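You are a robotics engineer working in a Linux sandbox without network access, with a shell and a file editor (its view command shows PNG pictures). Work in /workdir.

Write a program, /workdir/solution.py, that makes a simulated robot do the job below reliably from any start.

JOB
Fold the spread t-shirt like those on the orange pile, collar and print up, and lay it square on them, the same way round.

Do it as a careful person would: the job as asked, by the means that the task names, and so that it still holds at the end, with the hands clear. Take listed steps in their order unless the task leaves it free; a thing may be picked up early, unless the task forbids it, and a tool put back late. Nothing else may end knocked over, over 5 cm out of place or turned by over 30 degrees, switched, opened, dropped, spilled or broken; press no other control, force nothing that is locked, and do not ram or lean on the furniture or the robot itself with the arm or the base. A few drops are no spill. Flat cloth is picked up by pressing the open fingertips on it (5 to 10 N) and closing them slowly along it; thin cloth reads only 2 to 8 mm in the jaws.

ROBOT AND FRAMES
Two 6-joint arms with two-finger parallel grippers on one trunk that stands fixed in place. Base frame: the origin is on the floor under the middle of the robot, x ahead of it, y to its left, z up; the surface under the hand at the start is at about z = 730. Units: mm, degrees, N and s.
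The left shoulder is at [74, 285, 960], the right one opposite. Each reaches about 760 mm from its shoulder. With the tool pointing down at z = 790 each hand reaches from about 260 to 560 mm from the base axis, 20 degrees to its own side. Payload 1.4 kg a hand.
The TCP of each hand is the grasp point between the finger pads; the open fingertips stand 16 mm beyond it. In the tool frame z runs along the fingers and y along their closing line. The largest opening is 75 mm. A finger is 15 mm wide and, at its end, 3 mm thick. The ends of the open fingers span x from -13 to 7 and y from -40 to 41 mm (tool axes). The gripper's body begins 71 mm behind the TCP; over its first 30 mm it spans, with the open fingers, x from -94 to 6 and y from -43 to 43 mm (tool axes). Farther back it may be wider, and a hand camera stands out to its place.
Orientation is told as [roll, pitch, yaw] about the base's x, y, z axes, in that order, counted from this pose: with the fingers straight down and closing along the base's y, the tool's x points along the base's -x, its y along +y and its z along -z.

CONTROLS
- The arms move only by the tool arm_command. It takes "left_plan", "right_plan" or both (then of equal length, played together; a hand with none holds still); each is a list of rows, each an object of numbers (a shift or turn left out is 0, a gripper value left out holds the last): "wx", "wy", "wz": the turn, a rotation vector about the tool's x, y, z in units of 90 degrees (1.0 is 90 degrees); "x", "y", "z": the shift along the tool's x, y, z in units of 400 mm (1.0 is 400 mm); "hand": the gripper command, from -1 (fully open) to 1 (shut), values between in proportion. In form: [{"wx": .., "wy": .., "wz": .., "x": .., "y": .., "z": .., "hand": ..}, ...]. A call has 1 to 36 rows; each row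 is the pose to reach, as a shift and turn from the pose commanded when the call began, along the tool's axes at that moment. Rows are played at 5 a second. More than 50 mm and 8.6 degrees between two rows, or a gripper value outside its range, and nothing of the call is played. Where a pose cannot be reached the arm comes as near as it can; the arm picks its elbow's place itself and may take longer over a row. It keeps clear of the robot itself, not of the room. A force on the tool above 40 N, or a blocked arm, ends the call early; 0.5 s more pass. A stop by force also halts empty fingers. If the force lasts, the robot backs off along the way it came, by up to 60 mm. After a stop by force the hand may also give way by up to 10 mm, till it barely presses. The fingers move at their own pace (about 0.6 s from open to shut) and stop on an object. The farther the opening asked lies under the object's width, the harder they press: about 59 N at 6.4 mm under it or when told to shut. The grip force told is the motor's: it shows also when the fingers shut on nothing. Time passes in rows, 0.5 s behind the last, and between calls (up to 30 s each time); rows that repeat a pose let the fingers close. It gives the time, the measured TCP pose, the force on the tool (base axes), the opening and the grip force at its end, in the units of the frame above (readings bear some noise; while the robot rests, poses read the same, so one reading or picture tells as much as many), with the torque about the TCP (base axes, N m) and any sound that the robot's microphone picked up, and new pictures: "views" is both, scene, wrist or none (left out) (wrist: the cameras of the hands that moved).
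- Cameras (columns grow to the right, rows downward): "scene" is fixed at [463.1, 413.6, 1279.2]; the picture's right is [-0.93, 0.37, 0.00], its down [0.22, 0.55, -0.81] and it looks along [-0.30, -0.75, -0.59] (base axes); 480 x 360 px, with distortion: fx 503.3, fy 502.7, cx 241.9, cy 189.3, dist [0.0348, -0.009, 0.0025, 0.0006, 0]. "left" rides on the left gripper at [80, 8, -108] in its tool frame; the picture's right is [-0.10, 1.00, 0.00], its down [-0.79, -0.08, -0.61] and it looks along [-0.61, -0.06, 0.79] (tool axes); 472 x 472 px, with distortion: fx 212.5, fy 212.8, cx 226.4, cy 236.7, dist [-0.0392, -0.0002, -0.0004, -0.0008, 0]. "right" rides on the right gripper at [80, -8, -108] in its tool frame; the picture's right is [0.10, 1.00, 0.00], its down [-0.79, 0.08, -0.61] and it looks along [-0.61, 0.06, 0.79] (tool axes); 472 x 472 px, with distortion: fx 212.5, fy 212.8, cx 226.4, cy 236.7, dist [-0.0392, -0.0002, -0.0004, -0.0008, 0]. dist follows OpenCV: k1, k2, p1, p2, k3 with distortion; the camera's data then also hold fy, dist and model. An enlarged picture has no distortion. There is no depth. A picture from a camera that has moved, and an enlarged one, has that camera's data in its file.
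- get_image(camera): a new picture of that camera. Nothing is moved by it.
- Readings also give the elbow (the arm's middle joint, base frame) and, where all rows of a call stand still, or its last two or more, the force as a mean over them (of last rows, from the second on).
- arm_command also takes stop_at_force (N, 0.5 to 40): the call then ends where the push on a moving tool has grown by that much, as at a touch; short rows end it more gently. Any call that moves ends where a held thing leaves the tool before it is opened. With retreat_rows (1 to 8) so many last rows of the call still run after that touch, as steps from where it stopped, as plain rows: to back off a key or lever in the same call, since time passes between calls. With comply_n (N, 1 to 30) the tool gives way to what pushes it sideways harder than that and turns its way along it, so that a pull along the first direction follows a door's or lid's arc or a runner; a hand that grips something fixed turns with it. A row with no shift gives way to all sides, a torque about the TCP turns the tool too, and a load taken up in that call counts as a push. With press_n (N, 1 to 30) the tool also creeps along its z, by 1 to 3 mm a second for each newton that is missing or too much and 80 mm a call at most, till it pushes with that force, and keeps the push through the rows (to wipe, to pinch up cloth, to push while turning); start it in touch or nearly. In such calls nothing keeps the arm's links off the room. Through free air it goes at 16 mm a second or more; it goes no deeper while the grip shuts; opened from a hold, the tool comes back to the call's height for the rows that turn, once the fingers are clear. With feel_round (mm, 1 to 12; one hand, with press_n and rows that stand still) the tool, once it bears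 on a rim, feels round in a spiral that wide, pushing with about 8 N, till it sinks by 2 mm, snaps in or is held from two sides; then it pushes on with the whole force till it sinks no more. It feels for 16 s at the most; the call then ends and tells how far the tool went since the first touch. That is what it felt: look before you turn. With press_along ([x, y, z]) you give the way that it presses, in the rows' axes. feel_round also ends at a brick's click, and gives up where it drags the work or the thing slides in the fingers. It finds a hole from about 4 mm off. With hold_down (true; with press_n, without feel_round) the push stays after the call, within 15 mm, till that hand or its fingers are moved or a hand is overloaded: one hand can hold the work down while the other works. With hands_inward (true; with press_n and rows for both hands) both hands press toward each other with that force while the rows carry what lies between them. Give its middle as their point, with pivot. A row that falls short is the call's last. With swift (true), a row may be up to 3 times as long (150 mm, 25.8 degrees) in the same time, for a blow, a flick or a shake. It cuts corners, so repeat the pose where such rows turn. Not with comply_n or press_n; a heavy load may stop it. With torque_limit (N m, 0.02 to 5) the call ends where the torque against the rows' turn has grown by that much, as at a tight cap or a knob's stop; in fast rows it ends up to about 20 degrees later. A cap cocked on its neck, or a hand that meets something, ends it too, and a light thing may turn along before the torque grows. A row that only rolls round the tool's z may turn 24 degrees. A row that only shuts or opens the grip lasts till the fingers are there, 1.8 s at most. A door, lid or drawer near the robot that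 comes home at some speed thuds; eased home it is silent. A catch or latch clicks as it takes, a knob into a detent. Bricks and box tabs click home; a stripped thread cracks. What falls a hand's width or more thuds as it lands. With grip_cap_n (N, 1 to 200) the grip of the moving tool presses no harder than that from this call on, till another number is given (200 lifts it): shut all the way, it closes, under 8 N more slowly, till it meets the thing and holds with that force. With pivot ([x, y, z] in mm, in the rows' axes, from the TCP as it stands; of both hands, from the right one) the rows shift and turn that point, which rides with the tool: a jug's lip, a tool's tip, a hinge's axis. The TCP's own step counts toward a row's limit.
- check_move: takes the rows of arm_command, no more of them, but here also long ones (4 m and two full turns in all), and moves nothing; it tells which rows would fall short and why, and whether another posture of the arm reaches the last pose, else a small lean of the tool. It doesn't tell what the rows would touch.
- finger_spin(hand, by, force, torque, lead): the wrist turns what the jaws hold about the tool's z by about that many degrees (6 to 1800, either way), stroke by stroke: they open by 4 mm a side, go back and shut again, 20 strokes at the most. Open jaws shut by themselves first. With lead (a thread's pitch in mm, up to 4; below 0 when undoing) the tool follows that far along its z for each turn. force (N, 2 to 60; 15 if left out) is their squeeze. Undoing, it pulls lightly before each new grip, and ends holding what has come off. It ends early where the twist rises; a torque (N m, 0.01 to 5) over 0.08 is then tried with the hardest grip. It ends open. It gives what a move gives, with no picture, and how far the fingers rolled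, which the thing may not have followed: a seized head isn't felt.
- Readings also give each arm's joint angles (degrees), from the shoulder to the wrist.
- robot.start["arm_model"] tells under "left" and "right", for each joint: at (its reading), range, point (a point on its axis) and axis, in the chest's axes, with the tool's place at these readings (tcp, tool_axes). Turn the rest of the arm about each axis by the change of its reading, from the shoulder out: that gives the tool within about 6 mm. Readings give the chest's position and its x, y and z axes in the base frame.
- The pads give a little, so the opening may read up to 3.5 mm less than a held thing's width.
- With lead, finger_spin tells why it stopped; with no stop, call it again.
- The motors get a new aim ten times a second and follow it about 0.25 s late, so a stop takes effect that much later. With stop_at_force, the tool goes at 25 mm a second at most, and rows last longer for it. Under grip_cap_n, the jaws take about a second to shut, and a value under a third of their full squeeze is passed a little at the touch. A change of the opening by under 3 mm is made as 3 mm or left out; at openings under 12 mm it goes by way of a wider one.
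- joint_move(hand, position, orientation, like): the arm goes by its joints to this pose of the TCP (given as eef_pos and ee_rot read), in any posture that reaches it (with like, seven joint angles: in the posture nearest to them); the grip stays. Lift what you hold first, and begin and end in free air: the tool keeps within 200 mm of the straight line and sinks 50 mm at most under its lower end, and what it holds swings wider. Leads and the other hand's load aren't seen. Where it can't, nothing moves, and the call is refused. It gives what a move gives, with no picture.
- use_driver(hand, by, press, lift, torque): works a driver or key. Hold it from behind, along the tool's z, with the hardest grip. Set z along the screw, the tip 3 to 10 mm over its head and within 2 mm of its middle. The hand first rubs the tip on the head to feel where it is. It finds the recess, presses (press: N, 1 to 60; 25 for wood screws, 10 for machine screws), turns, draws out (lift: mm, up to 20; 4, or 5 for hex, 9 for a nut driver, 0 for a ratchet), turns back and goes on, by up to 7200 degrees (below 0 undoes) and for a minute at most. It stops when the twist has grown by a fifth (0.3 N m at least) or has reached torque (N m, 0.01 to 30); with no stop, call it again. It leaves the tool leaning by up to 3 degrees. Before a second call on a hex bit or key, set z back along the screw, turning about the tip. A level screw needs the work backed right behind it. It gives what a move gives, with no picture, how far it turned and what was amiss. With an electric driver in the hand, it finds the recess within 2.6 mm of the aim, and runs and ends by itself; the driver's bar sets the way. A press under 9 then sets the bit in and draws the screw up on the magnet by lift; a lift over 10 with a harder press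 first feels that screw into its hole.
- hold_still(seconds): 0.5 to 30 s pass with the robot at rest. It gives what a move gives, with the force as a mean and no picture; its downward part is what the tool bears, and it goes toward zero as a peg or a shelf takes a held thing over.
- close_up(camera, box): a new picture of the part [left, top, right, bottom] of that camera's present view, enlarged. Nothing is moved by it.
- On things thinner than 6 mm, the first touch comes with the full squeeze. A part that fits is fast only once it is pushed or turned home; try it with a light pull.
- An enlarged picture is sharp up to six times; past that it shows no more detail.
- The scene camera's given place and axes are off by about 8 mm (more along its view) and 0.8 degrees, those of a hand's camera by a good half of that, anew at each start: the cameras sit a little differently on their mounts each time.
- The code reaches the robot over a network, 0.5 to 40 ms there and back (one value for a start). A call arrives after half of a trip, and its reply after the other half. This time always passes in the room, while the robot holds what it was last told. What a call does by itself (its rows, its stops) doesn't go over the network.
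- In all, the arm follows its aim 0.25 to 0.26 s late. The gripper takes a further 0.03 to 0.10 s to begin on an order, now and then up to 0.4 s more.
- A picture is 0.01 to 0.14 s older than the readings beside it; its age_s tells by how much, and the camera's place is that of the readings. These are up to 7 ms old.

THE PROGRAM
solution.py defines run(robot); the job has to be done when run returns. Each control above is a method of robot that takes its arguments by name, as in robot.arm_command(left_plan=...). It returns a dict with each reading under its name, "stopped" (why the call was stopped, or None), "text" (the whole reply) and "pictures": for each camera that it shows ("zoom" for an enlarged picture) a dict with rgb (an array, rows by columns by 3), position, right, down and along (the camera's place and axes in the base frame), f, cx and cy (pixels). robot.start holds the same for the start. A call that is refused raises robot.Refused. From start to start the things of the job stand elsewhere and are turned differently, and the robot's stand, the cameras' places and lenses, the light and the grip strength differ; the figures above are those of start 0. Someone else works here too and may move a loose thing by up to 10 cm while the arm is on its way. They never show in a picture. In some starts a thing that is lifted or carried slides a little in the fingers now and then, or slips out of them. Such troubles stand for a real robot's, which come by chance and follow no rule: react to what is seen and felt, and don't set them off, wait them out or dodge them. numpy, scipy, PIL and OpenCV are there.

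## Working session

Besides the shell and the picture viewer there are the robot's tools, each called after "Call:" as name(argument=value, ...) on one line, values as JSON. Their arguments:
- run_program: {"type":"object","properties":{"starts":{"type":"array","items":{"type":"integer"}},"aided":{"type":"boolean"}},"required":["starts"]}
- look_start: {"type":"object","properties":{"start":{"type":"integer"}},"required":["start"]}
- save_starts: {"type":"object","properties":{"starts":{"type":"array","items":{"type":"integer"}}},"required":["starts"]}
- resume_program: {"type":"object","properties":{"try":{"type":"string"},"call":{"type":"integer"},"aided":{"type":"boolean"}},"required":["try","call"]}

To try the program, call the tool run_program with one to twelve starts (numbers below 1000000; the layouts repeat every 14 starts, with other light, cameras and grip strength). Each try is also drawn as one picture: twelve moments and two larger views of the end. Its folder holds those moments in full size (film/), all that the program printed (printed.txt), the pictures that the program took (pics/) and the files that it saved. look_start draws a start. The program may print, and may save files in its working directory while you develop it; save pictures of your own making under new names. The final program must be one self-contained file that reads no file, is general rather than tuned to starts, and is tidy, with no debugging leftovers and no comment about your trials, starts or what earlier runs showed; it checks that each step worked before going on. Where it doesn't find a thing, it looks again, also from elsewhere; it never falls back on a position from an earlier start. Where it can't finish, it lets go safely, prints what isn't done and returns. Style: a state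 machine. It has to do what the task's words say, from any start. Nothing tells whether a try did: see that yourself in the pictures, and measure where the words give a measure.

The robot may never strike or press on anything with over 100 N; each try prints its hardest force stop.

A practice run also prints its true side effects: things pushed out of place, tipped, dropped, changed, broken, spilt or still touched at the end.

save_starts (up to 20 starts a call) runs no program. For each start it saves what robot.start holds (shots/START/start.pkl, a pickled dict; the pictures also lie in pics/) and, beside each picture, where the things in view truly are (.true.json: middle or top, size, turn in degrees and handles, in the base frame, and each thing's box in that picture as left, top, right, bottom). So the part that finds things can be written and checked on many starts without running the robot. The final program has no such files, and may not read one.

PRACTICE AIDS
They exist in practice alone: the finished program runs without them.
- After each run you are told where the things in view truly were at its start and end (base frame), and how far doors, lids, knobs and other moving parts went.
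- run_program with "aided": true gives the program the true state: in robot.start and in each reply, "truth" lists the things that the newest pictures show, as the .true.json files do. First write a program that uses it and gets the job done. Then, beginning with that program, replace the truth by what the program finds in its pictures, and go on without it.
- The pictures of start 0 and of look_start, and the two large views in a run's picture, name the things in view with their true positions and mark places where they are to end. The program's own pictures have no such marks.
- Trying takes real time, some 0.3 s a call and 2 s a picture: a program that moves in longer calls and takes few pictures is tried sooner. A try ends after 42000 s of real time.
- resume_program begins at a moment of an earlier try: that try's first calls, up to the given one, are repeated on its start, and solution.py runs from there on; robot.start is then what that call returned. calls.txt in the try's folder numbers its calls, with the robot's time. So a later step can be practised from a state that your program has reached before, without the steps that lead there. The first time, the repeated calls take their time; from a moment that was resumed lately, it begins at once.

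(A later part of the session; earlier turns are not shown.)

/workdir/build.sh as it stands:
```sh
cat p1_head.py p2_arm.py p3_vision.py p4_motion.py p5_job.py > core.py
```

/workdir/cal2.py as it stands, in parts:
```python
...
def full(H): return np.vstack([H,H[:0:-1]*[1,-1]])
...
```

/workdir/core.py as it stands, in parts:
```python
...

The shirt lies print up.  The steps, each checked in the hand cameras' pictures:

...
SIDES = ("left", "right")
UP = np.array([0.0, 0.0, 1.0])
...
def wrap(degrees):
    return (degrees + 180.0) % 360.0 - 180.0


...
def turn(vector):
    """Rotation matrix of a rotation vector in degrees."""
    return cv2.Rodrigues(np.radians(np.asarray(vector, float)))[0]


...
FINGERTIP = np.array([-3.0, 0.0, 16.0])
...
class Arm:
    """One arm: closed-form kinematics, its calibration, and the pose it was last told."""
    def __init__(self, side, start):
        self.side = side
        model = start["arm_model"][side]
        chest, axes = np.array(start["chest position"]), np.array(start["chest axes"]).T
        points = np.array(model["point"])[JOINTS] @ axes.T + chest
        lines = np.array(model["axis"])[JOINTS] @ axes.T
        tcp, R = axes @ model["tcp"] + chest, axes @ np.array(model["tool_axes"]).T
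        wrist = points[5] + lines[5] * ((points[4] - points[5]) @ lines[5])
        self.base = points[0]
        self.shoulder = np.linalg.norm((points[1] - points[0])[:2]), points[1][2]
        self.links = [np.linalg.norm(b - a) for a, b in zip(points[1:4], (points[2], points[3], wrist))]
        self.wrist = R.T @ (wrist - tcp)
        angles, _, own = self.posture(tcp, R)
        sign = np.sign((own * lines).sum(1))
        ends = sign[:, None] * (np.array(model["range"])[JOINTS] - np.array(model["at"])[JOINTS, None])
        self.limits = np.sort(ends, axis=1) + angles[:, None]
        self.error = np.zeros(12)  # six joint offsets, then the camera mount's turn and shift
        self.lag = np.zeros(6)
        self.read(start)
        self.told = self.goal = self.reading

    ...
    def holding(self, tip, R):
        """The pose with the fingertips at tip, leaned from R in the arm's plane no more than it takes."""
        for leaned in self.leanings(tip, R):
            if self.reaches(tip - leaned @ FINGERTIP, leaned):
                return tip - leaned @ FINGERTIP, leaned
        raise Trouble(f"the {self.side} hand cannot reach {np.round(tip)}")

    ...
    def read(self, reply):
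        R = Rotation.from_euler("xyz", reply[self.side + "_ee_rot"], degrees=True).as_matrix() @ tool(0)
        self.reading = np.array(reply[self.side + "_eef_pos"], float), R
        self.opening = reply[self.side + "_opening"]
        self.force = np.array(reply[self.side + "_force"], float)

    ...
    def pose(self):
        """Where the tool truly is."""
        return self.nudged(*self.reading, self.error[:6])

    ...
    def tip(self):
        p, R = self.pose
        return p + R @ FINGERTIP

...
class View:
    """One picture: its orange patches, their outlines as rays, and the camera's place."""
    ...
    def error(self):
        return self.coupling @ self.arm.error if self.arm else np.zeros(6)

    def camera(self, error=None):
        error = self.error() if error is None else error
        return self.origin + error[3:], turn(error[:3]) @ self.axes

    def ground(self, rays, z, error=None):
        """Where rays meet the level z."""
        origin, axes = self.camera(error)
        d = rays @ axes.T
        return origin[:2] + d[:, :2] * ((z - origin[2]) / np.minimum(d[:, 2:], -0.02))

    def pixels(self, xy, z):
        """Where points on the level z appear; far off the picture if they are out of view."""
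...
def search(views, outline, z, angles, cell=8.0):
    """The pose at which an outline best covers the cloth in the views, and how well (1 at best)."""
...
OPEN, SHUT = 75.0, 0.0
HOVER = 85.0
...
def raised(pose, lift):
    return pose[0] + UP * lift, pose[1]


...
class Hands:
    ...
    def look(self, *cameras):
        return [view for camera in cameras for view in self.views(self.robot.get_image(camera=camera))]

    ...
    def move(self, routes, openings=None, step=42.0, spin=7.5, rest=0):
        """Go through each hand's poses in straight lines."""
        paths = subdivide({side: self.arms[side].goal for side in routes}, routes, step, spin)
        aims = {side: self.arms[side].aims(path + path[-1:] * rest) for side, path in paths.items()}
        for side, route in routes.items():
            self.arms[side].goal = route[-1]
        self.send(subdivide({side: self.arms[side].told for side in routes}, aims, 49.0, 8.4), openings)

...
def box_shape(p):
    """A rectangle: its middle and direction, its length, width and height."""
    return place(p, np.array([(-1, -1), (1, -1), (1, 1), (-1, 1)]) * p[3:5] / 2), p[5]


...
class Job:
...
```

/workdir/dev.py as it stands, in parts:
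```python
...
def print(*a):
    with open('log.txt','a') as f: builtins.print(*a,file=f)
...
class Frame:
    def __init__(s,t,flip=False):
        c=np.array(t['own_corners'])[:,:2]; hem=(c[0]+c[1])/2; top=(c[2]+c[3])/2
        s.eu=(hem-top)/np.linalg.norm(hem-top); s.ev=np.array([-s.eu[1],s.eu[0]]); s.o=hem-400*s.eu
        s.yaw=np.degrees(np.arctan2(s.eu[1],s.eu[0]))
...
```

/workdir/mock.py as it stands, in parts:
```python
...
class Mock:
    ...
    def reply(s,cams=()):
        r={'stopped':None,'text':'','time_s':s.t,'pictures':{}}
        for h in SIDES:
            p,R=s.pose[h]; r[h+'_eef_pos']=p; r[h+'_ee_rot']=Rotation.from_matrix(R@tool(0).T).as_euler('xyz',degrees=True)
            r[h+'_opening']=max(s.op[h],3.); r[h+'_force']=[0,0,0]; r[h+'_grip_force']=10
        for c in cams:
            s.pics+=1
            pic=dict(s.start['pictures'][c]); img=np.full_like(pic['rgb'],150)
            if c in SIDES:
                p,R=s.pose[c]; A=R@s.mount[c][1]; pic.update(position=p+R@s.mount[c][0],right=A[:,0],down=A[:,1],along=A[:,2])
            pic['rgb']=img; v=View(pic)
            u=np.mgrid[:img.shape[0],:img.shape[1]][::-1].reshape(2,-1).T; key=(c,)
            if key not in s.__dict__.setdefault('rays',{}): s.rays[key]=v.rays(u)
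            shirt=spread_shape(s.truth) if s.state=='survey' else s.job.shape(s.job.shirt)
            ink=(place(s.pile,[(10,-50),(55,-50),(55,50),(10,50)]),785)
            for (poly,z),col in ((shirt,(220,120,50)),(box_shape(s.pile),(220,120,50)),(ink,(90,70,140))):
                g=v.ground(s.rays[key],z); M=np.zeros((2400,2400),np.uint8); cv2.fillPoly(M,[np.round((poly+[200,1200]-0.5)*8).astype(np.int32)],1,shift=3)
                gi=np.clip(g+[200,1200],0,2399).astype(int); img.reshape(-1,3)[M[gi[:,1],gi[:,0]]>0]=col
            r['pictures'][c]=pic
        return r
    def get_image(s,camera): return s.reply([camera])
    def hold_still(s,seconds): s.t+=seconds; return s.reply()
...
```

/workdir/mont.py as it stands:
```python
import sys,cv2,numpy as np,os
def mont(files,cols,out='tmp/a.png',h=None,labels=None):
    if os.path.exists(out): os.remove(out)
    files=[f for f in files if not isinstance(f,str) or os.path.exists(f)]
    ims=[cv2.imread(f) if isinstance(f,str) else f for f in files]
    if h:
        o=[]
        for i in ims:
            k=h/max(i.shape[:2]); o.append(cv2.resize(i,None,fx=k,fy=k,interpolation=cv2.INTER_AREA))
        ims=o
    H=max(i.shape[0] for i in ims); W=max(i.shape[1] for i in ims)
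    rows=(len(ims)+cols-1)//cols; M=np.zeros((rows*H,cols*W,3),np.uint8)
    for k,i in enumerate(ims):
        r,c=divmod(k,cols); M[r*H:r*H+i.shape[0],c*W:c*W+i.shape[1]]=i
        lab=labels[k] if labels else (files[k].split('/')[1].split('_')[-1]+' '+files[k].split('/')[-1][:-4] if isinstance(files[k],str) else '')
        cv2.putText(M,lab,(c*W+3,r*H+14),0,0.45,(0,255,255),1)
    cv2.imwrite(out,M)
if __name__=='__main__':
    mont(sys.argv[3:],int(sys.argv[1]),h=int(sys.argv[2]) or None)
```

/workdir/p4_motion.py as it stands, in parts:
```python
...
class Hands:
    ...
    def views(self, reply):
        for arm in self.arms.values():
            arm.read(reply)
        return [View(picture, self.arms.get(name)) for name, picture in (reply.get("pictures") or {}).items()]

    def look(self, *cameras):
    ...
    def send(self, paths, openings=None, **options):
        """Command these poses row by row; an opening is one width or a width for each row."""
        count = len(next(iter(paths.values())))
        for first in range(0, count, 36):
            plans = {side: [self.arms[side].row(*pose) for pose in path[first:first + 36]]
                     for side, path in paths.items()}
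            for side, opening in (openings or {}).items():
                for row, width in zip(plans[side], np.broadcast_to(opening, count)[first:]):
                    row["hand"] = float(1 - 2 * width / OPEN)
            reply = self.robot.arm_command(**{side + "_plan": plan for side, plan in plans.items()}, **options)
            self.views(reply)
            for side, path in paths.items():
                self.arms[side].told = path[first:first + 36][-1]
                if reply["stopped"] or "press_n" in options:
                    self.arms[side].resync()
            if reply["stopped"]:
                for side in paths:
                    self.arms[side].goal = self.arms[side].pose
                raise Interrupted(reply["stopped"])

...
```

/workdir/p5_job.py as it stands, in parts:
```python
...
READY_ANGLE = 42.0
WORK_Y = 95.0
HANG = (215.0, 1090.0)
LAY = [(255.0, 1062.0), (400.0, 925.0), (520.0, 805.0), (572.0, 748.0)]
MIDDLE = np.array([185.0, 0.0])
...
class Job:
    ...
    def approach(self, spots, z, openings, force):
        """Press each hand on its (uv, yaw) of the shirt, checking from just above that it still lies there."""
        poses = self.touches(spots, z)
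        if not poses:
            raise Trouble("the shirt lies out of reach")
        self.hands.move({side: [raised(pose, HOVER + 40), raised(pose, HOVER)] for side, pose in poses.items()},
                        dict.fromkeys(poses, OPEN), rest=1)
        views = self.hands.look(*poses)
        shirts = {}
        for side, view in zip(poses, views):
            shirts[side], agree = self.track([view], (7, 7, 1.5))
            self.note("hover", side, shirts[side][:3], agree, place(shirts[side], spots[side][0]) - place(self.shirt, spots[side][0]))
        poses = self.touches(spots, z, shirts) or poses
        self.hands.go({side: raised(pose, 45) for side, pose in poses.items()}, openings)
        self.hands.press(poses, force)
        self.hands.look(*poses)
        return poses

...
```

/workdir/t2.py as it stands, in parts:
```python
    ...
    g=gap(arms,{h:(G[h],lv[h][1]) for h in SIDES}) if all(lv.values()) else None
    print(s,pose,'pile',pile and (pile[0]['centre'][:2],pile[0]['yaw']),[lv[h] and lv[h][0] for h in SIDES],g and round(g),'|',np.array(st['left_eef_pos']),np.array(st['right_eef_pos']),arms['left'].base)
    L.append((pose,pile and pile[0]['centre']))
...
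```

```bash
cd /workdir && python - <<'E'
s=open('p5_job.py').read()
s=s.replace("WORK_Y = 95.0","WORK_Y = 60.0").replace("HANG = (215.0, 1090.0)","HANG = (235.0, 1090.0)")
s=s.replace("LAY = [(255.0, 1062.0), (400.0, 925.0), (520.0, 805.0), (572.0, 748.0)]","LAY = [(275.0, 1060.0), (410.0, 925.0), (530.0, 802.0), (578.0, 748.0)]")
s=s.replace('''        self.hands.move({side: [raised(pose, HOVER + 40), raised(pose, HOVER)] for side, pose in poses.items()},
                        dict.fromkeys(poses, OPEN), rest=1)''','''        self.hands.move({side: [self.arms[side].holding(p + R @ FINGERTIP + UP * lift, R) for lift in (HOVER + 40, HOVER)]
                         for side, (p, R) in poses.items()}, dict.fromkeys(poses, OPEN), rest=1)''')
open('p5_job.py','w').write(s)
E
sh build.sh; python mock.py v 0 && python mock.py q
```

```text
    spread [229. -16.  -8.] 0.8450568 [1. 1. 1.]
    calibrated [230. -22.  -6.] [1. 1. 1. 1. 1. 1. 1. 1. 1. 1.] 88.62363673605516 [ 1.  0. -1. -1.  1.  1.  0.  1.  0.  0. -1. -0.] [ 1.  0.  0. -1.  0.  0.  0. -0.  0.  1.  1.  0.]
    pile [ 312. -522.    0.  200.  180.  785.] 0.9384164
    pile [ 315. -521. -180.  199.  180.  785.] [1. 1.] [-32.  -1.]
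    spread [233. -20.  -6.] 0.91442466 [1. 1. 1.]
    drag left [363.  55.] [-35. 197.] [440.  55.] 30.687325452588063 7.412083210876673
    spread [283. -36.  31.] 0.90719336 [1. 1. 1.]
    hover left [288. -35.  31.] [1.] [3. 3.]
    hover right [281. -32.  31.] [1.] [-3.  4.]
    flipped [ 493. -137.   90.   89.   87.] [1. 1. 1.]
    hover left [ 499. -140.   90.] [1.] [ 6. -2.]
    hover right [ 492. -136.   90.] [1.] [-1.  1.]
    strip [ 496. -135.   90.   90.   86.   91.   94.] [1. 1. 1.]
    hover left [ 500. -130.   90.] [1.] [3. 4.]
    bundle [498. -29.  90. 205. 180. 742.] [1. 1. 1.]
    hover right [496. -24.  90.] [1.] [-2.  5.]
0 t=120 calls 66 pics 60 survey:43 shift:151 flip:64 side:31 halve:61 carry:132 inspect:530
0 t=120 calls 66 pics 60 survey:43 shift:151 flip:64 side:31 halve:61 carry:132 inspect:530
1 t=120 calls 66 pics 60 survey:60 shift:165 flip:76 side:33 halve:60 carry:133 inspect:522
2 t=120 calls 66 pics 60 survey:45 shift:158 flip:88 side:36 halve:65 carry:137 inspect:485
3 t=121 calls 66 pics 60 survey:72 shift:166 flip:67 side:34 halve:63 carry:136 inspect:517
4 t=119 calls 66 pics 60 survey:43 shift:154 flip:79 side:32 halve:62 carry:134 inspect:528
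5 t=120 calls 66 pics 60 survey:72 shift:166 flip:84 side:33 halve:63 carry:135 inspect:522
6 t=120 calls 66 pics 60 survey:81 shift:165 flip:53 side:34 halve:64 carry:136 inspect:519
7 t=119 calls 66 pics 60 survey:51 shift:155 flip:71 side:34 halve:60 carry:133 inspect:514
8 t=119 calls 66 pics 60 survey:53 shift:153 flip:60 side:31 halve:59 carry:131 inspect:525
9 t=119 calls 66 pics 60 survey:43 shift:155 flip:82 side:34 halve:61 carry:134 inspect:528
10 t=119 calls 66 pics 60 survey:58 shift:156 flip:85 side:34 halve:60 carry:134 inspect:529
11 t=144 calls 80 pics 66 survey:69 shift:141 flip:87 side:17 halve:37 carry:119 inspect:521
12 t=119 calls 66 pics 60 survey:40 shift:149 flip:59 side:32 halve:58 carry:133 inspect:523
13 t=119 calls 66 pics 60 survey:37 shift:146 flip:78 side:34 halve:61 carry:134 inspect:528
```

```bash
cd /workdir && cat > wrap.py <<'E'
"""Development wrapper: logs, pickles and variants around core.py."""
import os, pickle, time, traceback, glob, re, shutil
import numpy as np, cv2
import core
np.set_printoptions(precision=1,suppress=True,linewidth=200)
def log(*a):
    with open('log.txt','a') as f: print(*[round(float(x),2) if isinstance(x,float) else x for x in a],file=f)
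class Spy:
    def __init__(s,robot): s.r=robot; s.start=robot.start; s.Refused=robot.Refused; s.job=None; s.state='start'; s.n=0; s.k=0; s.trace=[]; s.t0=time.time(); s.last=robot.start; s.keep(robot.start)
    def keep(s,rep):
        for name,pic in (rep.get('pictures') or {}).items():
            d={k:v for k,v in rep.items() if k not in('pictures','text','arm_model')}; d['cam']=name
            d['pic']=dict(pic,rgb=cv2.imencode('.png',pic['rgb'][...,::-1])[1])
            if s.job: d['error']={h:a.error.copy() for h,a in s.job.arms.items()}
            pickle.dump(d,open('v_%03d_%s_%s.pkl'%(s.k,s.state,name),'wb')); s.k+=1
        for t in rep.get('truth') or []:
            if 'neck' in t: log('      truth',t['centre'],t['top_z'],t['lies_open'],'neck',t['neck'],[c[:2] for c in t['own_corners']]); break
    def __getattr__(s,name):
        f=getattr(s.r,name)
        def call(**kw):
            s.n+=1
            try: rep=f(**kw)
            except s.Refused as e: log('REFUSED',name,e); raise
            if name=='get_image': log('  #%d pic %d %s'%(s.n,s.k,kw['camera']))
            else:
                out=[]
                for h in core.SIDES:
                    if h+'_plan' in kw:
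                        a=s.job.arms[h]; r=kw[h+'_plan'][-1]; p,R=a.told
                        told=(p+R@np.array([r['x'],r['y'],r['z']])*400,R@core.turn(np.array([r['wx'],r['wy'],r['wz']])*90))
                        a.read(rep); s.trace.append(dict(n=s.n,state=s.state,side=h,told=told,before=a.told,reading=a.reading,goal=a.goal,pose=a.pose,F=rep[h+'_force'],M=rep[h+'_wrist_torque'],press='press_n' in kw,rows=len(kw[h+'_plan']),op=rep[h+'_opening'],stop=rep['stopped']))
                        out.append('%s tip%s err%s told%s F%s op %.1f/%.0f'%(h[0],a.tip.round().astype(int).tolist(),(a.pose[0]-a.goal[0]).round().astype(int).tolist(),(told[0]-a.reading[0]).round().astype(int).tolist(),np.round(rep[h+'_force']).astype(int).tolist(),rep[h+'_opening'],rep[h+'_grip_force']))
                log('  #%d t%.1f r%d %s%s'%(s.n,rep['time_s'],time.time()-s.t0,'P ' if 'press_n' in kw else '',' | '.join(out).replace(', ',',')),'STOP '+rep['stopped'] if rep['stopped'] else '')
                pickle.dump(s.trace,open('trace.pkl','wb'))
            s.last=rep; s.keep(rep)
            return rep
        return call
def key(rep): return '%.1f_%.1f_%.1f'%(rep['time_s'],rep['left_eef_pos'][0],rep['right_eef_pos'][0])
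def main(robot,vary=None,until=None):
    start=int(re.search(r'start(\d+)',os.getcwd()).group(1)); shutil.copy(core.__file__,'core_used.py')
    if vary: log('variant',vary(start))
    core.Job.note=lambda self,*a: log('  >',*a)
    spy=Spy(robot); state='survey'
    if robot.start['time_s']>1:
        saved=[pickle.load(open(f,'rb')) for f in glob.glob('/workdir/runs/*_start%d/state_*.pkl'%start)]
        t,state,blob=min(saved,key=lambda d:abs(d[0]-robot.start['time_s'])); job=pickle.loads(blob); job.hands.robot=spy; log('resumed',t,robot.start['time_s'],state)
    else: job=core.Job(spy)
    spy.job=job; n=0
    try:
        while state and state!=until and n<40:
            log('==',state,'after call',spy.n); spy.state=state; n+=1
            job.hands.robot=None; pickle.dump((spy.last['time_s'],state,pickle.dumps(job)),open('state_%02d_%s.pkl'%(n,state),'wb')); job.hands.robot=spy
            state=job.step(state) if hasattr(job,'step') else getattr(job,state)()
    except Exception as e:
        log(traceback.format_exc()); print(state,repr(e)[:150])
    print('end',state,'t=%.0f real=%.0f'%(spy.last['time_s'],time.time()-spy.t0))
E
cat > solution.py <<'E'
import sys; sys.path.insert(0,'/workdir')
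import wrap, core
def vary(s):
    k=s%3; j=(s//3)%3
    core.SIDE_HEM=[(372.,122.,36.),(372.,135.,50.),(345.,118.,44.)][k]
    core.HALVE_GRIP=[(370.,44.),(382.,60.),(362.,60.)][j]
    core.CARRY_GRIP=[(18.,60.),(30.,50.),(15.,74.)][(k+j)%3]
    return core.SIDE_HEM,core.HALVE_GRIP,core.CARRY_GRIP
def run(robot): wrap.main(robot,vary)
E
```

```text
(no output)
```

Call:
run_program(starts=[0,1,2,3,4,5,6,7,8], aided=true)

```text
start 0: the program crashed; ended at 2 s after 2 calls; force stops 0; side effects: none; picture: runs/007_start0/film.png
truly, at the start (base frame, mm): orange t-shirt middle [420.0, -46.0, 732.0], its own corners (two of the hem, then the upper outer ends) [[610.0, -215.0, 732.0], [639.0, 84.0, 733.0], [342.0, 193.0, 733.0], [297.0, -265.0, 733.0]], the middle of its top edge [241.0, -28.0, 732.0], 100% lying open; folded orange t-shirt middle [312.0, -521.0, 781.0], turned -90.0 degrees; folded orange t-shirt middle [318.0, -523.0, 760.0], turned -89.0 degrees; folded orange t-shirt middle [312.0, -518.0, 740.0], turned -91.0 degrees
truly, at the end (base frame, mm): orange t-shirt middle [420.0, -46.0, 732.0], its own corners (two of the hem, then the upper outer ends) [[610.0, -215.0, 732.0], [639.0, 84.0, 733.0], [342.0, 193.0, 733.0], [297.0, -265.0, 733.0]], the middle of its top edge [241.0, -28.0, 732.0], 100% lying open; folded orange t-shirt middle [312.0, -521.0, 781.0], turned -90.0 degrees; folded orange t-shirt middle [318.0, -523.0, 760.0], turned -89.0 degrees; folded orange t-shirt middle [312.0, -518.0, 740.0], turned -91.0 degrees
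survey KeyError('left_ee_rot')
Traceback (most recent call last):
  File "solution.py", line 9, in run
    def run(robot): wrap.main(robot,vary)
                    ~~~~~~~~~^^^^^^^^^^^^
  File "/workdir/wrap.py", line 56, in main
    print('end',state,'t=%.0f real=%.0f'%(spy.last['time_s'],time.time()-spy.t0))
                                          ~~~~~~~~^^^^^^^^^^
KeyError: 'time_s'

start 1: the program crashed; ended at 2 s after 2 calls; force stops 0; side effects: none; picture: runs/007_start1/film.png
truly, at the start (base frame, mm): orange t-shirt middle [494.0, 42.0, 732.0], its own corners (two of the hem, then the upper outer ends) [[702.0, -105.0, 732.0], [697.0, 196.0, 732.0], [389.0, 270.0, 733.0], [397.0, -190.0, 733.0]], the middle of its top edge [314.0, 39.0, 732.0], 100% lying open; folded orange t-shirt middle [412.0, -371.0, 781.0], turned -90.0 degrees; folded orange t-shirt middle [418.0, -373.0, 760.0], turned -89.0 degrees; folded orange t-shirt middle [412.0, -368.0, 740.0], turned -91.0 degrees
truly, at the end (base frame, mm): orange t-shirt middle [494.0, 42.0, 732.0], its own corners (two of the hem, then the upper outer ends) [[702.0, -105.0, 732.0], [697.0, 196.0, 732.0], [389.0, 270.0, 733.0], [397.0, -190.0, 733.0]], the middle of its top edge [314.0, 39.0, 732.0], 100% lying open; folded orange t-shirt middle [412.0, -371.0, 781.0], turned -90.0 degrees; folded orange t-shirt middle [418.0, -373.0, 760.0], turned -89.0 degrees; folded orange t-shirt middle [412.0, -368.0, 740.0], turned -91.0 degrees
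survey KeyError('left_ee_rot')
Traceback (most recent call last):
  File "solution.py", line 9, in run
    def run(robot): wrap.main(robot,vary)
                    ~~~~~~~~~^^^^^^^^^^^^
  File "/workdir/wrap.py", line 56, in main
    print('end',state,'t=%.0f real=%.0f'%(spy.last['time_s'],time.time()-spy.t0))
                                          ~~~~~~~~^^^^^^^^^^
KeyError: 'time_s'

start 2: the program crashed; ended at 2 s after 2 calls; force stops 0; side effects: none; picture: runs/007_start2/film.png
truly, at the start (base frame, mm): orange t-shirt middle [397.0, 90.0, 732.0], its own corners (two of the hem, then the upper outer ends) [[622.0, -29.0, 732.0], [578.0, 269.0, 732.0], [264.0, 303.0, 733.0], [331.0, -152.0, 733.0]], the middle of its top edge [219.0, 64.0, 732.0], 100% lying open; folded orange t-shirt middle [312.0, -321.0, 781.0], turned -90.0 degrees; folded orange t-shirt middle [318.0, -323.0, 760.0], turned -89.0 degrees; folded orange t-shirt middle [312.0, -318.0, 740.0], turned -91.0 degrees
truly, at the end (base frame, mm): orange t-shirt middle [397.0, 90.0, 732.0], its own corners (two of the hem, then the upper outer ends) [[622.0, -29.0, 732.0], [578.0, 269.0, 732.0], [264.0, 303.0, 733.0], [331.0, -152.0, 733.0]], the middle of its top edge [219.0, 64.0, 732.0], 100% lying open; folded orange t-shirt middle [312.0, -321.0, 781.0], turned -90.0 degrees; folded orange t-shirt middle [318.0, -323.0, 760.0], turned -89.0 degrees; folded orange t-shirt middle [312.0, -318.0, 740.0], turned -91.0 degrees
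survey KeyError('left_ee_rot')
Traceback (most recent call last):
  File "solution.py", line 9, in run
    def run(robot): wrap.main(robot,vary)
                    ~~~~~~~~~^^^^^^^^^^^^
  File "/workdir/wrap.py", line 56, in main
    print('end',state,'t=%.0f real=%.0f'%(spy.last['time_s'],time.time()-spy.t0))
                                          ~~~~~~~~^^^^^^^^^^
KeyError: 'time_s'

start 3: the program crashed; ended at 2 s after 2 calls; force stops 0; side effects: none; picture: runs/007_start3/film.png
truly, at the start (base frame, mm): orange t-shirt middle [526.0, 87.0, 732.0], its own corners (two of the hem, then the upper outer ends) [[709.0, -90.0, 732.0], [750.0, 209.0, 732.0], [458.0, 329.0, 733.0], [395.0, -127.0, 733.0]], the middle of its top edge [348.0, 112.0, 732.0], 100% lying open; folded orange t-shirt middle [412.0, -321.0, 781.0], turned -90.0 degrees; folded orange t-shirt middle [418.0, -323.0, 760.0], turned -89.0 degrees; folded orange t-shirt middle [412.0, -318.0, 740.0], turned -91.0 degrees
truly, at the end (base frame, mm): orange t-shirt middle [526.0, 87.0, 732.0], its own corners (two of the hem, then the upper outer ends) [[709.0, -90.0, 732.0], [750.0, 209.0, 732.0], [458.0, 329.0, 733.0], [395.0, -127.0, 733.0]], the middle of its top edge [348.0, 112.0, 732.0], 100% lying open; folded orange t-shirt middle [412.0, -321.0, 781.0], turned -90.0 degrees; folded orange t-shirt middle [418.0, -323.0, 760.0], turned -89.0 degrees; folded orange t-shirt middle [412.0, -318.0, 740.0], turned -91.0 degrees
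survey KeyError('left_ee_rot')
Traceback (most recent call last):
  File "solution.py", line 9, in run
    def run(robot): wrap.main(robot,vary)
                    ~~~~~~~~~^^^^^^^^^^^^
  File "/workdir/wrap.py", line 56, in main
    print('end',state,'t=%.0f real=%.0f'%(spy.last['time_s'],time.time()-spy.t0))
                                          ~~~~~~~~^^^^^^^^^^
KeyError: 'time_s'

start 4: the program crashed; ended at 2 s after 2 calls; force stops 0; side effects: none; picture: runs/007_start4/film.png
truly, at the start (base frame, mm): orange t-shirt middle [416.0, -57.0, 732.0], its own corners (two of the hem, then the upper outer ends) [[636.0, -185.0, 732.0], [604.0, 115.0, 733.0], [291.0, 162.0, 733.0], [340.0, -296.0, 733.0]], the middle of its top edge [237.0, -76.0, 732.0], 100% lying open; folded orange t-shirt middle [312.0, -471.0, 781.0], turned -90.0 degrees; folded orange t-shirt middle [318.0, -473.0, 760.0], turned -89.0 degrees; folded orange t-shirt middle [312.0, -468.0, 740.0], turned -91.0 degrees
truly, at the end (base frame, mm): orange t-shirt middle [416.0, -57.0, 732.0], its own corners (two of the hem, then the upper outer ends) [[636.0, -185.0, 732.0], [604.0, 115.0, 733.0], [291.0, 162.0, 733.0], [340.0, -296.0, 733.0]], the middle of its top edge [237.0, -76.0, 732.0], 100% lying open; folded orange t-shirt middle [312.0, -471.0, 781.0], turned -90.0 degrees; folded orange t-shirt middle [318.0, -473.0, 760.0], turned -89.0 degrees; folded orange t-shirt middle [312.0, -468.0, 740.0], turned -91.0 degrees
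survey KeyError('left_ee_rot')
Traceback (most recent call last):
  File "solution.py", line 9, in run
    def run(robot): wrap.main(robot,vary)
                    ~~~~~~~~~^^^^^^^^^^^^
  File "/workdir/wrap.py", line 56, in main
    print('end',state,'t=%.0f real=%.0f'%(spy.last['time_s'],time.time()-spy.t0))
                                          ~~~~~~~~^^^^^^^^^^
KeyError: 'time_s'

start 5: the program crashed; ended at 2 s after 2 calls; force stops 0; side effects: none; picture: runs/007_start5/film.png
truly, at the start (base frame, mm): orange t-shirt middle [509.0, 101.0, 732.0], its own corners (two of the hem, then the upper outer ends) [[728.0, -29.0, 732.0], [699.0, 271.0, 732.0], [386.0, 321.0, 733.0], [431.0, -138.0, 733.0]], the middle of its top edge [330.0, 84.0, 732.0], 100% lying open; folded orange t-shirt middle [412.0, -371.0, 781.0], turned -90.0 degrees; folded orange t-shirt middle [418.0, -373.0, 760.0], turned -89.0 degrees; folded orange t-shirt middle [412.0, -368.0, 740.0], turned -91.0 degrees
truly, at the end (base frame, mm): orange t-shirt middle [509.0, 101.0, 732.0], its own corners (two of the hem, then the upper outer ends) [[728.0, -29.0, 732.0], [699.0, 271.0, 732.0], [386.0, 321.0, 733.0], [431.0, -138.0, 733.0]], the middle of its top edge [330.0, 84.0, 732.0], 100% lying open; folded orange t-shirt middle [412.0, -371.0, 781.0], turned -90.0 degrees; folded orange t-shirt middle [418.0, -373.0, 760.0], turned -89.0 degrees; folded orange t-shirt middle [412.0, -368.0, 740.0], turned -91.0 degrees
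survey KeyError('left_ee_rot')
Traceback (most recent call last):
  File "solution.py", line 9, in run
    def run(robot): wrap.main(robot,vary)
                    ~~~~~~~~~^^^^^^^^^^^^
  File "/workdir/wrap.py", line 56, in main
    print('end',state,'t=%.0f real=%.0f'%(spy.last['time_s'],time.time()-spy.t0))
                                          ~~~~~~~~^^^^^^^^^^
KeyError: 'time_s'

start 6: the program crashed; ended at 2 s after 2 calls; force stops 0; side effects: none; picture: runs/007_start6/film.png
truly, at the start (base frame, mm): orange t-shirt middle [501.0, 123.0, 732.0], its own corners (two of the hem, then the upper outer ends) [[678.0, -60.0, 732.0], [729.0, 237.0, 732.0], [440.0, 366.0, 733.0], [363.0, -87.0, 733.0]], the middle of its top edge [324.0, 153.0, 732.0], 100% lying open; folded orange t-shirt middle [412.0, -321.0, 781.0], turned -90.0 degrees; folded orange t-shirt middle [418.0, -323.0, 760.0], turned -89.0 degrees; folded orange t-shirt middle [412.0, -318.0, 740.0], turned -91.0 degrees
truly, at the end (base frame, mm): orange t-shirt middle [501.0, 123.0, 732.0], its own corners (two of the hem, then the upper outer ends) [[678.0, -60.0, 732.0], [729.0, 237.0, 732.0], [440.0, 366.0, 733.0], [363.0, -87.0, 733.0]], the middle of its top edge [324.0, 153.0, 732.0], 100% lying open; folded orange t-shirt middle [412.0, -321.0, 781.0], turned -90.0 degrees; folded orange t-shirt middle [418.0, -323.0, 760.0], turned -89.0 degrees; folded orange t-shirt middle [412.0, -318.0, 740.0], turned -91.0 degrees
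survey KeyError('left_ee_rot')
Traceback (most recent call last):
  File "solution.py", line 9, in run
    def run(robot): wrap.main(robot,vary)
                    ~~~~~~~~~^^^^^^^^^^^^
  File "/workdir/wrap.py", line 56, in main
    print('end',state,'t=%.0f real=%.0f'%(spy.last['time_s'],time.time()-spy.t0))
                                          ~~~~~~~~^^^^^^^^^^
KeyError: 'time_s'

start 7: the program crashed; ended at 2 s after 2 calls; force stops 0; side effects: none; picture: runs/007_start7/film.png
truly, at the start (base frame, mm): orange t-shirt middle [429.0, 78.0, 732.0], its own corners (two of the hem, then the upper outer ends) [[627.0, -81.0, 732.0], [641.0, 219.0, 732.0], [338.0, 312.0, 733.0], [318.0, -148.0, 733.0]], the middle of its top edge [249.0, 86.0, 732.0], 100% lying open; folded orange t-shirt middle [312.0, -371.0, 781.0], turned -90.0 degrees; folded orange t-shirt middle [318.0, -373.0, 760.0], turned -89.0 degrees; folded orange t-shirt middle [312.0, -368.0, 740.0], turned -91.0 degrees
truly, at the end (base frame, mm): orange t-shirt middle [429.0, 78.0, 732.0], its own corners (two of the hem, then the upper outer ends) [[627.0, -81.0, 732.0], [641.0, 219.0, 732.0], [338.0, 312.0, 733.0], [318.0, -148.0, 733.0]], the middle of its top edge [249.0, 86.0, 732.0], 100% lying open; folded orange t-shirt middle [312.0, -371.0, 781.0], turned -90.0 degrees; folded orange t-shirt middle [318.0, -373.0, 760.0], turned -89.0 degrees; folded orange t-shirt middle [312.0, -368.0, 740.0], turned -91.0 degrees
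survey KeyError('left_ee_rot')
Traceback (most recent call last):
  File "solution.py", line 9, in run
    def run(robot): wrap.main(robot,vary)
                    ~~~~~~~~~^^^^^^^^^^^^
  File "/workdir/wrap.py", line 56, in main
    print('end',state,'t=%.0f real=%.0f'%(spy.last['time_s'],time.time()-spy.t0))
                                          ~~~~~~~~^^^^^^^^^^
KeyError: 'time_s'

start 8: the program crashed; ended at 2 s after 2 calls; force stops 0; side effects: none; picture: runs/007_start8/film.png
truly, at the start (base frame, mm): orange t-shirt middle [467.0, -4.0, 732.0], its own corners (two of the hem, then the upper outer ends) [[635.0, -195.0, 732.0], [700.0, 99.0, 732.0], [418.0, 242.0, 733.0], [319.0, -207.0, 733.0]], the middle of its top edge [291.0, 35.0, 732.0], 100% lying open; folded orange t-shirt middle [362.0, -421.0, 781.0], turned -90.0 degrees; folded orange t-shirt middle [368.0, -423.0, 760.0], turned -89.0 degrees; folded orange t-shirt middle [362.0, -418.0, 740.0], turned -91.0 degrees
truly, at the end (base frame, mm): orange t-shirt middle [467.0, -4.0, 732.0], its own corners (two of the hem, then the upper outer ends) [[635.0, -195.0, 732.0], [700.0, 99.0, 732.0], [418.0, 242.0, 733.0], [319.0, -207.0, 733.0]], the middle of its top edge [291.0, 35.0, 732.0], 100% lying open; folded orange t-shirt middle [362.0, -421.0, 781.0], turned -90.0 degrees; folded orange t-shirt middle [368.0, -423.0, 760.0], turned -89.0 degrees; folded orange t-shirt middle [362.0, -418.0, 740.0], turned -91.0 degrees
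survey KeyError('left_ee_rot')
Traceback (most recent call last):
  File "solution.py", line 9, in run
    def run(robot): wrap.main(robot,vary)
                    ~~~~~~~~~^^^^^^^^^^^^
  File "/workdir/wrap.py", line 56, in main
    print('end',state,'t=%.0f real=%.0f'%(spy.last['time_s'],time.time()-spy.t0))
                                          ~~~~~~~~^^^^^^^^^^
KeyError: 'time_s'
```

```bash
cd /workdir && python - <<'E'
s=open('p4_motion.py').read()
s=s.replace('''        for arm in self.arms.values():
            arm.read(reply)
        return [View(picture, self.arms.get(name)) for name, picture in (reply.get("pictures") or {}).items()]
''','''        return [View(picture, self.arms.get(name)) for name, picture in reply["pictures"].items()]
''')
s=s.replace('''            self.views(reply)
''','''            for arm in self.arms.values():
                arm.read(reply)
''')
open('p4_motion.py','w').write(s)
s=open('wrap.py').read()
s=s.replace("            s.last=rep; s.keep(rep)","            s.last={**{k:v for k,v in s.last.items() if k not in('pictures','truth')},**rep}; s.keep(s.last)")
open('wrap.py','w').write(s)
s=open('mock.py').read()
s=s.replace("return s.reply([camera])","return {'pictures':s.reply([camera])['pictures']}")
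open('mock.py','w').write(s)
E
sh build.sh; python mock.py q 0; sed -i "s/wrap.main(robot,vary)/wrap.main(robot,vary,until='flip')/" solution.py; rm -rf runs/007_*
```

```text
0 t=120 calls 66 pics 60 survey:43 shift:151 flip:64 side:31 halve:61 carry:132 inspect:530
```

Call:
run_program(starts=[3], aided=true)

```text
start 3: the program ran to its end; ended at 43 s after 43 calls; force stops 0; side effects: none; picture: runs/008_start3/film.png
truly, at the start (base frame, mm): orange t-shirt middle [526.0, 87.0, 732.0], its own corners (two of the hem, then the upper outer ends) [[709.0, -90.0, 732.0], [750.0, 209.0, 732.0], [458.0, 329.0, 733.0], [395.0, -127.0, 733.0]], the middle of its top edge [348.0, 112.0, 732.0], 100% lying open; folded orange t-shirt middle [412.0, -321.0, 781.0], turned -90.0 degrees; folded orange t-shirt middle [418.0, -323.0, 760.0], turned -89.0 degrees; folded orange t-shirt middle [412.0, -318.0, 740.0], turned -91.0 degrees
truly, at the end (base frame, mm): orange t-shirt middle [481.0, 138.0, 733.0], its own corners (two of the hem, then the upper outer ends) [[731.0, 163.0, 732.0], [533.0, 383.0, 733.0], [259.0, 237.0, 732.0], [550.0, -94.0, 731.0]], the middle of its top edge [348.0, 24.0, 747.0], 100% lying open; folded orange t-shirt middle [412.0, -321.0, 781.0], turned -90.0 degrees; folded orange t-shirt middle [418.0, -323.0, 760.0], turned -89.0 degrees; folded orange t-shirt middle [412.0, -318.0, 740.0], turned -91.0 degrees
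end flip t=43 real=256
```

```bash
cd /workdir && cat $(ls -d runs/*_start3 | tail -1)/log.txt | grep -v " pic " | uniq | cut -c1-230
```

```text
variant ((372.0, 122.0, 36.0), (382.0, 60.0), (30.0, 50.0))
      truth [526.0, 87.0, 732.0] 738.0 1.0 neck [348.0, 112.0, 732.0] [[709.0, -90.0], [750.0, 209.0], [458.0, 329.0], [395.0, -127.0]]
== survey after call 0
  > spread [333.6 117.9  -8.3] 0.67269206 [1. 1. 1.]
  #1 t1.6 r3 l tip[445,247,996] err[2,1,1] told[-1,2,-1] F[-6,0,-3] op 74.9/0 | r tip[434,-89,993] err[0,0,1] told[0,-2,-2] F[-6,-3,-4] op 74.9/0 
      truth [526.0, 87.0, 732.0] 738.0 1.0 neck [348.0, 112.0, 732.0] [[709.0, -90.0], [750.0, 209.0], [458.0, 329.0], [395.0, -127.0]]
  #5 t4.2 r10 l tip[473,201,942] err[0,-3,3] told[6,-2,-4] F[-2,1,0] op 74.9/0 | r tip[448,-42,943] err[-3,0,5] told[6,5,-7] F[-5,-3,-2] op 74.9/0 
      truth [526.0, 87.0, 732.0] 738.0 1.0 neck [348.0, 112.0, 732.0] [[709.0, -90.0], [750.0, 209.0], [458.0, 329.0], [395.0, -127.0]]
  #8 t8.1 r20 l tip[548,264,888] err[1,1,6] told[1,1,-13] F[-2,0,1] op 74.9/0 | r tip[462,-80,869] err[-2,-2,-11] told[4,1,13] F[4,2,0] op 74.9/0 
      truth [526.0, 87.0, 732.0] 738.0 1.0 neck [348.0, 112.0, 732.0] [[709.0, -90.0], [750.0, 209.0], [458.0, 329.0], [395.0, -127.0]]
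  > calibrated [332.7 114.2  -8.7] [1. 1. 1. 1. 1. 1. 1. 1. 1. 1.] 16.21 [-0.9 -1.1  0.3 -1.2 -0.9  0.  -0.2 -0.6  0.1  3.2 -1.6  0.9] [-0.6  1.  -1.   2.8 -0.3 -1.2 -0.2  0.  -0.2 -2.2  1.8 -2.3]
  #11 t11.0 r28 r tip[311,-434,971] err[-3,-4,-3] told[3,3,9] F[0,0,-3] op 74.9/0 
      truth [526.0, 87.0, 732.0] 738.0 1.0 neck [348.0, 112.0, 732.0] [[709.0, -90.0], [750.0, 209.0], [458.0, 329.0], [395.0, -127.0]]
  > pile [ 408. -306.   75.  200.  180.  785.] 0.7108225
  #14 t12.7 r33 r tip[406,-301,979] err[-4,4,-3] told[4,-3,2] F[-4,0,-2] op 74.9/0 
      truth [526.0, 87.0, 732.0] 738.0 1.0 neck [348.0, 112.0, 732.0] [[709.0, -90.0], [750.0, 209.0], [458.0, 329.0], [395.0, -127.0]]
  #16 t14.8 r38 r tip[431,-339,896] err[-3,-1,3] told[2,-3,-11] F[-1,0,2] op 74.9/0 
      truth [526.0, 87.0, 732.0] 738.0 1.0 neck [348.0, 112.0, 732.0] [[709.0, -90.0], [750.0, 209.0], [458.0, 329.0], [395.0, -127.0]]
  > pile [ 400.3 -281.5  -91.8  250.5  174.   788.6] [0.7 0.6] [-46.9  23.9]
== shift after call 17
  #18 t17.6 r45 l tip[470,240,988] err[0,-2,-5] told[-6,-1,6] F[6,-1,1] op 74.9/0 | r tip[459,-92,993] err[-1,4,3] told[-2,0,-5] F[-6,-3,-3] op 74.9/0 
      truth [526.0, 87.0, 732.0] 738.0 1.0 neck [348.0, 112.0, 732.0] [[709.0, -90.0], [750.0, 209.0], [458.0, 329.0], [395.0, -127.0]]
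  > spread [332.5 114.3  -8.7] 0.8888889 [1. 1. 1.]
  > drag left [315. 110.] [-128.6  153.2] [475.  168.2] 30.21 10.72
  #22 t20.1 r53 l tip[654,177,823] err[-7,2,5] told[11,-6,-6] F[-8,2,-1] op 0.0/41 | r tip[314,-432,970] err[0,-2,-4] told[-7,2,2] F[3,-2,0] op 74.9/0 
      truth [526.0, 87.0, 732.0] 738.0 1.0 neck [348.0, 112.0, 732.0] [[709.0, -90.0], [750.0, 209.0], [458.0, 329.0], [395.0, -127.0]]
  #23 t21.3 r56 l tip[656,175,752] err[-4,0,3] told[1,-2,-13] F[1,1,1] op 0.0/42 
      truth [526.0, 87.0, 732.0] 738.0 1.0 neck [348.0, 112.0, 732.0] [[709.0, -90.0], [750.0, 209.0], [458.0, 329.0], [395.0, -127.0]]
  #24 t22.0 r58 l tip[660,175,753] err[0,-1,4] told[4,-2,-6] F[-5,1,2] op 0.0/42 
      truth [526.0, 87.0, 732.0] 738.0 1.0 neck [348.0, 112.0, 732.0] [[709.0, -90.0], [750.0, 209.0], [458.0, 329.0], [395.0, -127.0]]
  #25 t23.1 r67 l tip[667,174,743] err[6,-2,18] told[-3,0,-20] F[-8,1,4] op 0.0/42 
      truth [528.0, 88.0, 732.0] 738.0 1.0 neck [350.0, 114.0, 732.0] [[709.0, -90.0], [752.0, 207.0], [461.0, 330.0], [395.0, -126.0]]
  #26 t24.5 r98 P l tip[670,173,743] err[9,-2,17] told[-6,0,-19] F[-8,2,5] op 0.0/42 
      truth [531.0, 88.0, 732.0] 738.0 1.0 neck [353.0, 116.0, 732.0] [[709.0, -91.0], [755.0, 205.0], [466.0, 331.0], [395.0, -124.0]]
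  #27 t27.2 r142 l tip[548,327,739] err[15,-1,16] told[-21,4,-15] F[3,-1,4] op 0.0/42 
      truth [493.0, 184.0, 732.0] 739.0 1.0 neck [334.0, 102.0, 732.0] [[743.0, 148.0], [600.0, 410.0], [302.0, 343.0], [509.0, -67.0]]
  #28 t28.3 r154 l tip[534,332,806] err[2,3,-12] told[-1,2,20] F[1,0,0] op 0.0/42 
      truth [489.0, 187.0, 732.0] 739.0 1.0 neck [333.0, 101.0, 732.0] [[740.0, 161.0], [582.0, 417.0], [296.0, 341.0], [513.0, -64.0]]
== shift after call 28
  #29 t31.1 r162 l tip[436,273,981] err[-2,2,-14] told[-3,-3,16] F[-1,0,-2] op 74.9/0 | r tip[431,-60,995] err[1,3,4] told[-2,-1,-5] F[-6,-3,-4] op 74.9/0 
      truth [489.0, 187.0, 732.0] 739.0 1.0 neck [333.0, 101.0, 732.0] [[740.0, 161.0], [582.0, 417.0], [296.0, 341.0], [513.0, -64.0]]
  > spread [321.1  95.   28. ] 0.85935986 [1. 1. 1.]
  > drag left [75.  0.] [ -0. -80.] [470.1 122.6] 41.16 0.71
  #33 t33.7 r170 l tip[382,134,815] err[-5,3,-3] told[1,-5,-4] F[0,0,1] op 0.0/41 | r tip[316,-428,975] err[2,2,0] told[-5,-3,-3] F[-1,0,0] op 74.9/0 
      truth [489.0, 187.0, 732.0] 739.0 1.0 neck [333.0, 101.0, 732.0] [[740.0, 161.0], [582.0, 417.0], [296.0, 341.0], [513.0, -64.0]]
  #34 t34.9 r172 l tip[380,134,747] err[-7,3,-2] told[2,-4,-5] F[0,0,0] op 0.0/42 
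      truth [489.0, 187.0, 732.0] 739.0 1.0 neck [333.0, 101.0, 732.0] [[740.0, 161.0], [582.0, 417.0], [296.0, 341.0], [513.0, -64.0]]
  #35 t35.6 r174 l tip[384,131,746] err[-3,1,-3] told[-1,-3,0] F[1,-1,2] op 0.0/42 
      truth [489.0, 187.0, 732.0] 739.0 1.0 neck [333.0, 101.0, 732.0] [[740.0, 161.0], [582.0, 417.0], [296.0, 341.0], [513.0, -64.0]]
  #36 t36.7 r183 l tip[383,131,736] err[-4,1,11] told[-1,-1,-18] F[0,1,10] op 0.0/42 
      truth [489.0, 187.0, 732.0] 738.0 1.0 neck [333.0, 101.0, 732.0] [[740.0, 161.0], [582.0, 417.0], [295.0, 341.0], [513.0, -64.0]]
  #37 t38.0 r200 P l tip[383,132,736] err[-4,1,11] told[-2,-1,-18] F[2,0,9] op 0.0/42 
      truth [489.0, 187.0, 732.0] 738.0 1.0 neck [333.0, 101.0, 732.0] [[740.0, 161.0], [582.0, 417.0], [295.0, 341.0], [513.0, -64.0]]
  #38 t39.3 r230 l tip[393,53,737] err[5,3,14] told[-8,-6,-15] F[-3,3,8] op 0.0/41 
      truth [481.0, 139.0, 733.0] 748.0 1.0 neck [348.0, 29.0, 747.0] [[731.0, 163.0], [533.0, 383.0], [259.0, 237.0], [549.0, -93.0]]
  #39 t40.4 r246 l tip[391,45,810] err[3,-5,-8] told[-5,-2,16] F[0,0,0] op 0.0/42 
      truth [481.0, 138.0, 733.0] 747.0 1.0 neck [348.0, 24.0, 747.0] [[731.0, 163.0], [533.0, 383.0], [259.0, 237.0], [550.0, -94.0]]
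== shift after call 39
  #40 t43.2 r253 l tip[433,278,985] err[-1,6,-10] told[0,-3,16] F[-1,0,-3] op 74.9/0 | r tip[422,-60,992] err[-4,4,0] told[3,-2,-2] F[-6,-4,-4] op 74.9/0 
      truth [481.0, 138.0, 733.0] 747.0 1.0 neck [348.0, 24.0, 747.0] [[731.0, 163.0], [533.0, 383.0], [259.0, 237.0], [550.0, -94.0]]
  > spread [340.7   4.7  41.6] 0.8223914 [0.9 0.9 1. ]
```

```bash
cd /workdir && cat > show.py <<'E'
import pickle,glob,sys,os,cv2,numpy as np
from core import *
from mont import mont
np.set_printoptions(precision=1,suppress=True,linewidth=200)
_st=pickle.load(open('/workdir/shots/0/start.pkl','rb'))
def load(f,error=None):
    d=pickle.load(open(f,'rb')); pic=dict(d['pic'],rgb=cv2.imdecode(d['pic']['rgb'],1)[...,::-1].copy()); arm=None
    if d['cam'] in SIDES:
        arm=Arm(d['cam'],_st); arm.read(d)
        if error is not None: arm.error=error[d['cam']]
        elif 'error' in d: arm.error=d['error'][d['cam']]
    v=View(pic,arm); v.raw=pic['rgb']; v.d=d; v.name=f.split('/')[1].split('_start')[1]+' '+os.path.basename(f)[2:-4]; return v
def files(run,pat='*'): return sorted(glob.glob(f'/workdir/runs/{run}/v_{pat}.pkl'.replace('/workdir/','')))
def draw(v,shapes=(),edges=True):
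    im=v.raw[...,::-1].copy()
    if edges and len(v.edge):
        for p in v.pixels(v.ground(v.edge,733),733): cv2.circle(im,(int(round(p[0])),int(round(p[1]))),1,(0,255,0),-1)
    for poly,z in shapes:
        pts=np.vstack([np.linspace(a,b,12) for a,b in zip(poly,np.roll(poly,-1,0))]); px=v.pixels(pts,z)
        for a,b in zip(px[:-1],px[1:]):
            if a[0]!=-9 and b[0]!=-9: cv2.line(im,tuple(np.round(a).astype(int).tolist()),tuple(np.round(b).astype(int).tolist()),(255,255,0),1)
    return im
def top(views,z,x0,x1,y0,y1,res=1.0):
    """orthophoto, +x up, +y left; each point from the view that sees it most steeply"""
    xy=np.stack(np.meshgrid(np.arange(x1,x0,-res),np.arange(y1,y0,-res),indexing='ij'),-1).astype(float)
    out=np.zeros(xy.shape[:2]+(3,),np.uint8); best=np.full(xy.shape[:2],1e9)
    for v in views:
        px=v.pixels(xy,z); im=cv2.remap(v.raw,px[...,0],px[...,1],cv2.INTER_LINEAR); seen=cv2.remap(1-v.hidden,px[...,0],px[...,1],cv2.INTER_NEAREST)>0
        d=np.linalg.norm(xy-v.camera()[0][:2],axis=2); m=seen&(d<best); out[m]=im[m][:,::-1]; best[m]=d[m]
    return out
if __name__=='__main__':
    vs=[load(f) for a in sys.argv[3:] for f in files(*a.split(':'))]
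    mont([v.raw[...,::-1] for v in vs],int(sys.argv[1]),h=int(sys.argv[2]) or None,labels=[v.name for v in vs])
E
ls runs/008_start3/v_* | head -16 | xargs -n1 basename | tr '\n' ' '; python - <<'E'
import os; os.chdir('/workdir')
import sys; sys.path.insert(0,'.')
from show import *
vs=[load(f) for f in files('008_start3','01[0-3]*')]
mont([draw(v,[box_shape(np.array([412,-321,0,199,180,788.]))]) for v in vs],2,labels=[v.name for v in vs])
E
```

```text
v_000_start_scene.pkl v_001_start_right.pkl v_002_start_left.pkl v_003_survey_left.pkl v_004_survey_right.pkl v_005_survey_scene.pkl v_006_survey_left.pkl v_007_survey_right.pkl v_008_survey_left.pkl v_009_survey_right.pkl v_010_survey_right.pkl v_011_survey_scene.pkl v_012_survey_right.pkl v_013_survey_right.pkl v_014_shift_left.pkl v_015_shift_right.pkl 
```

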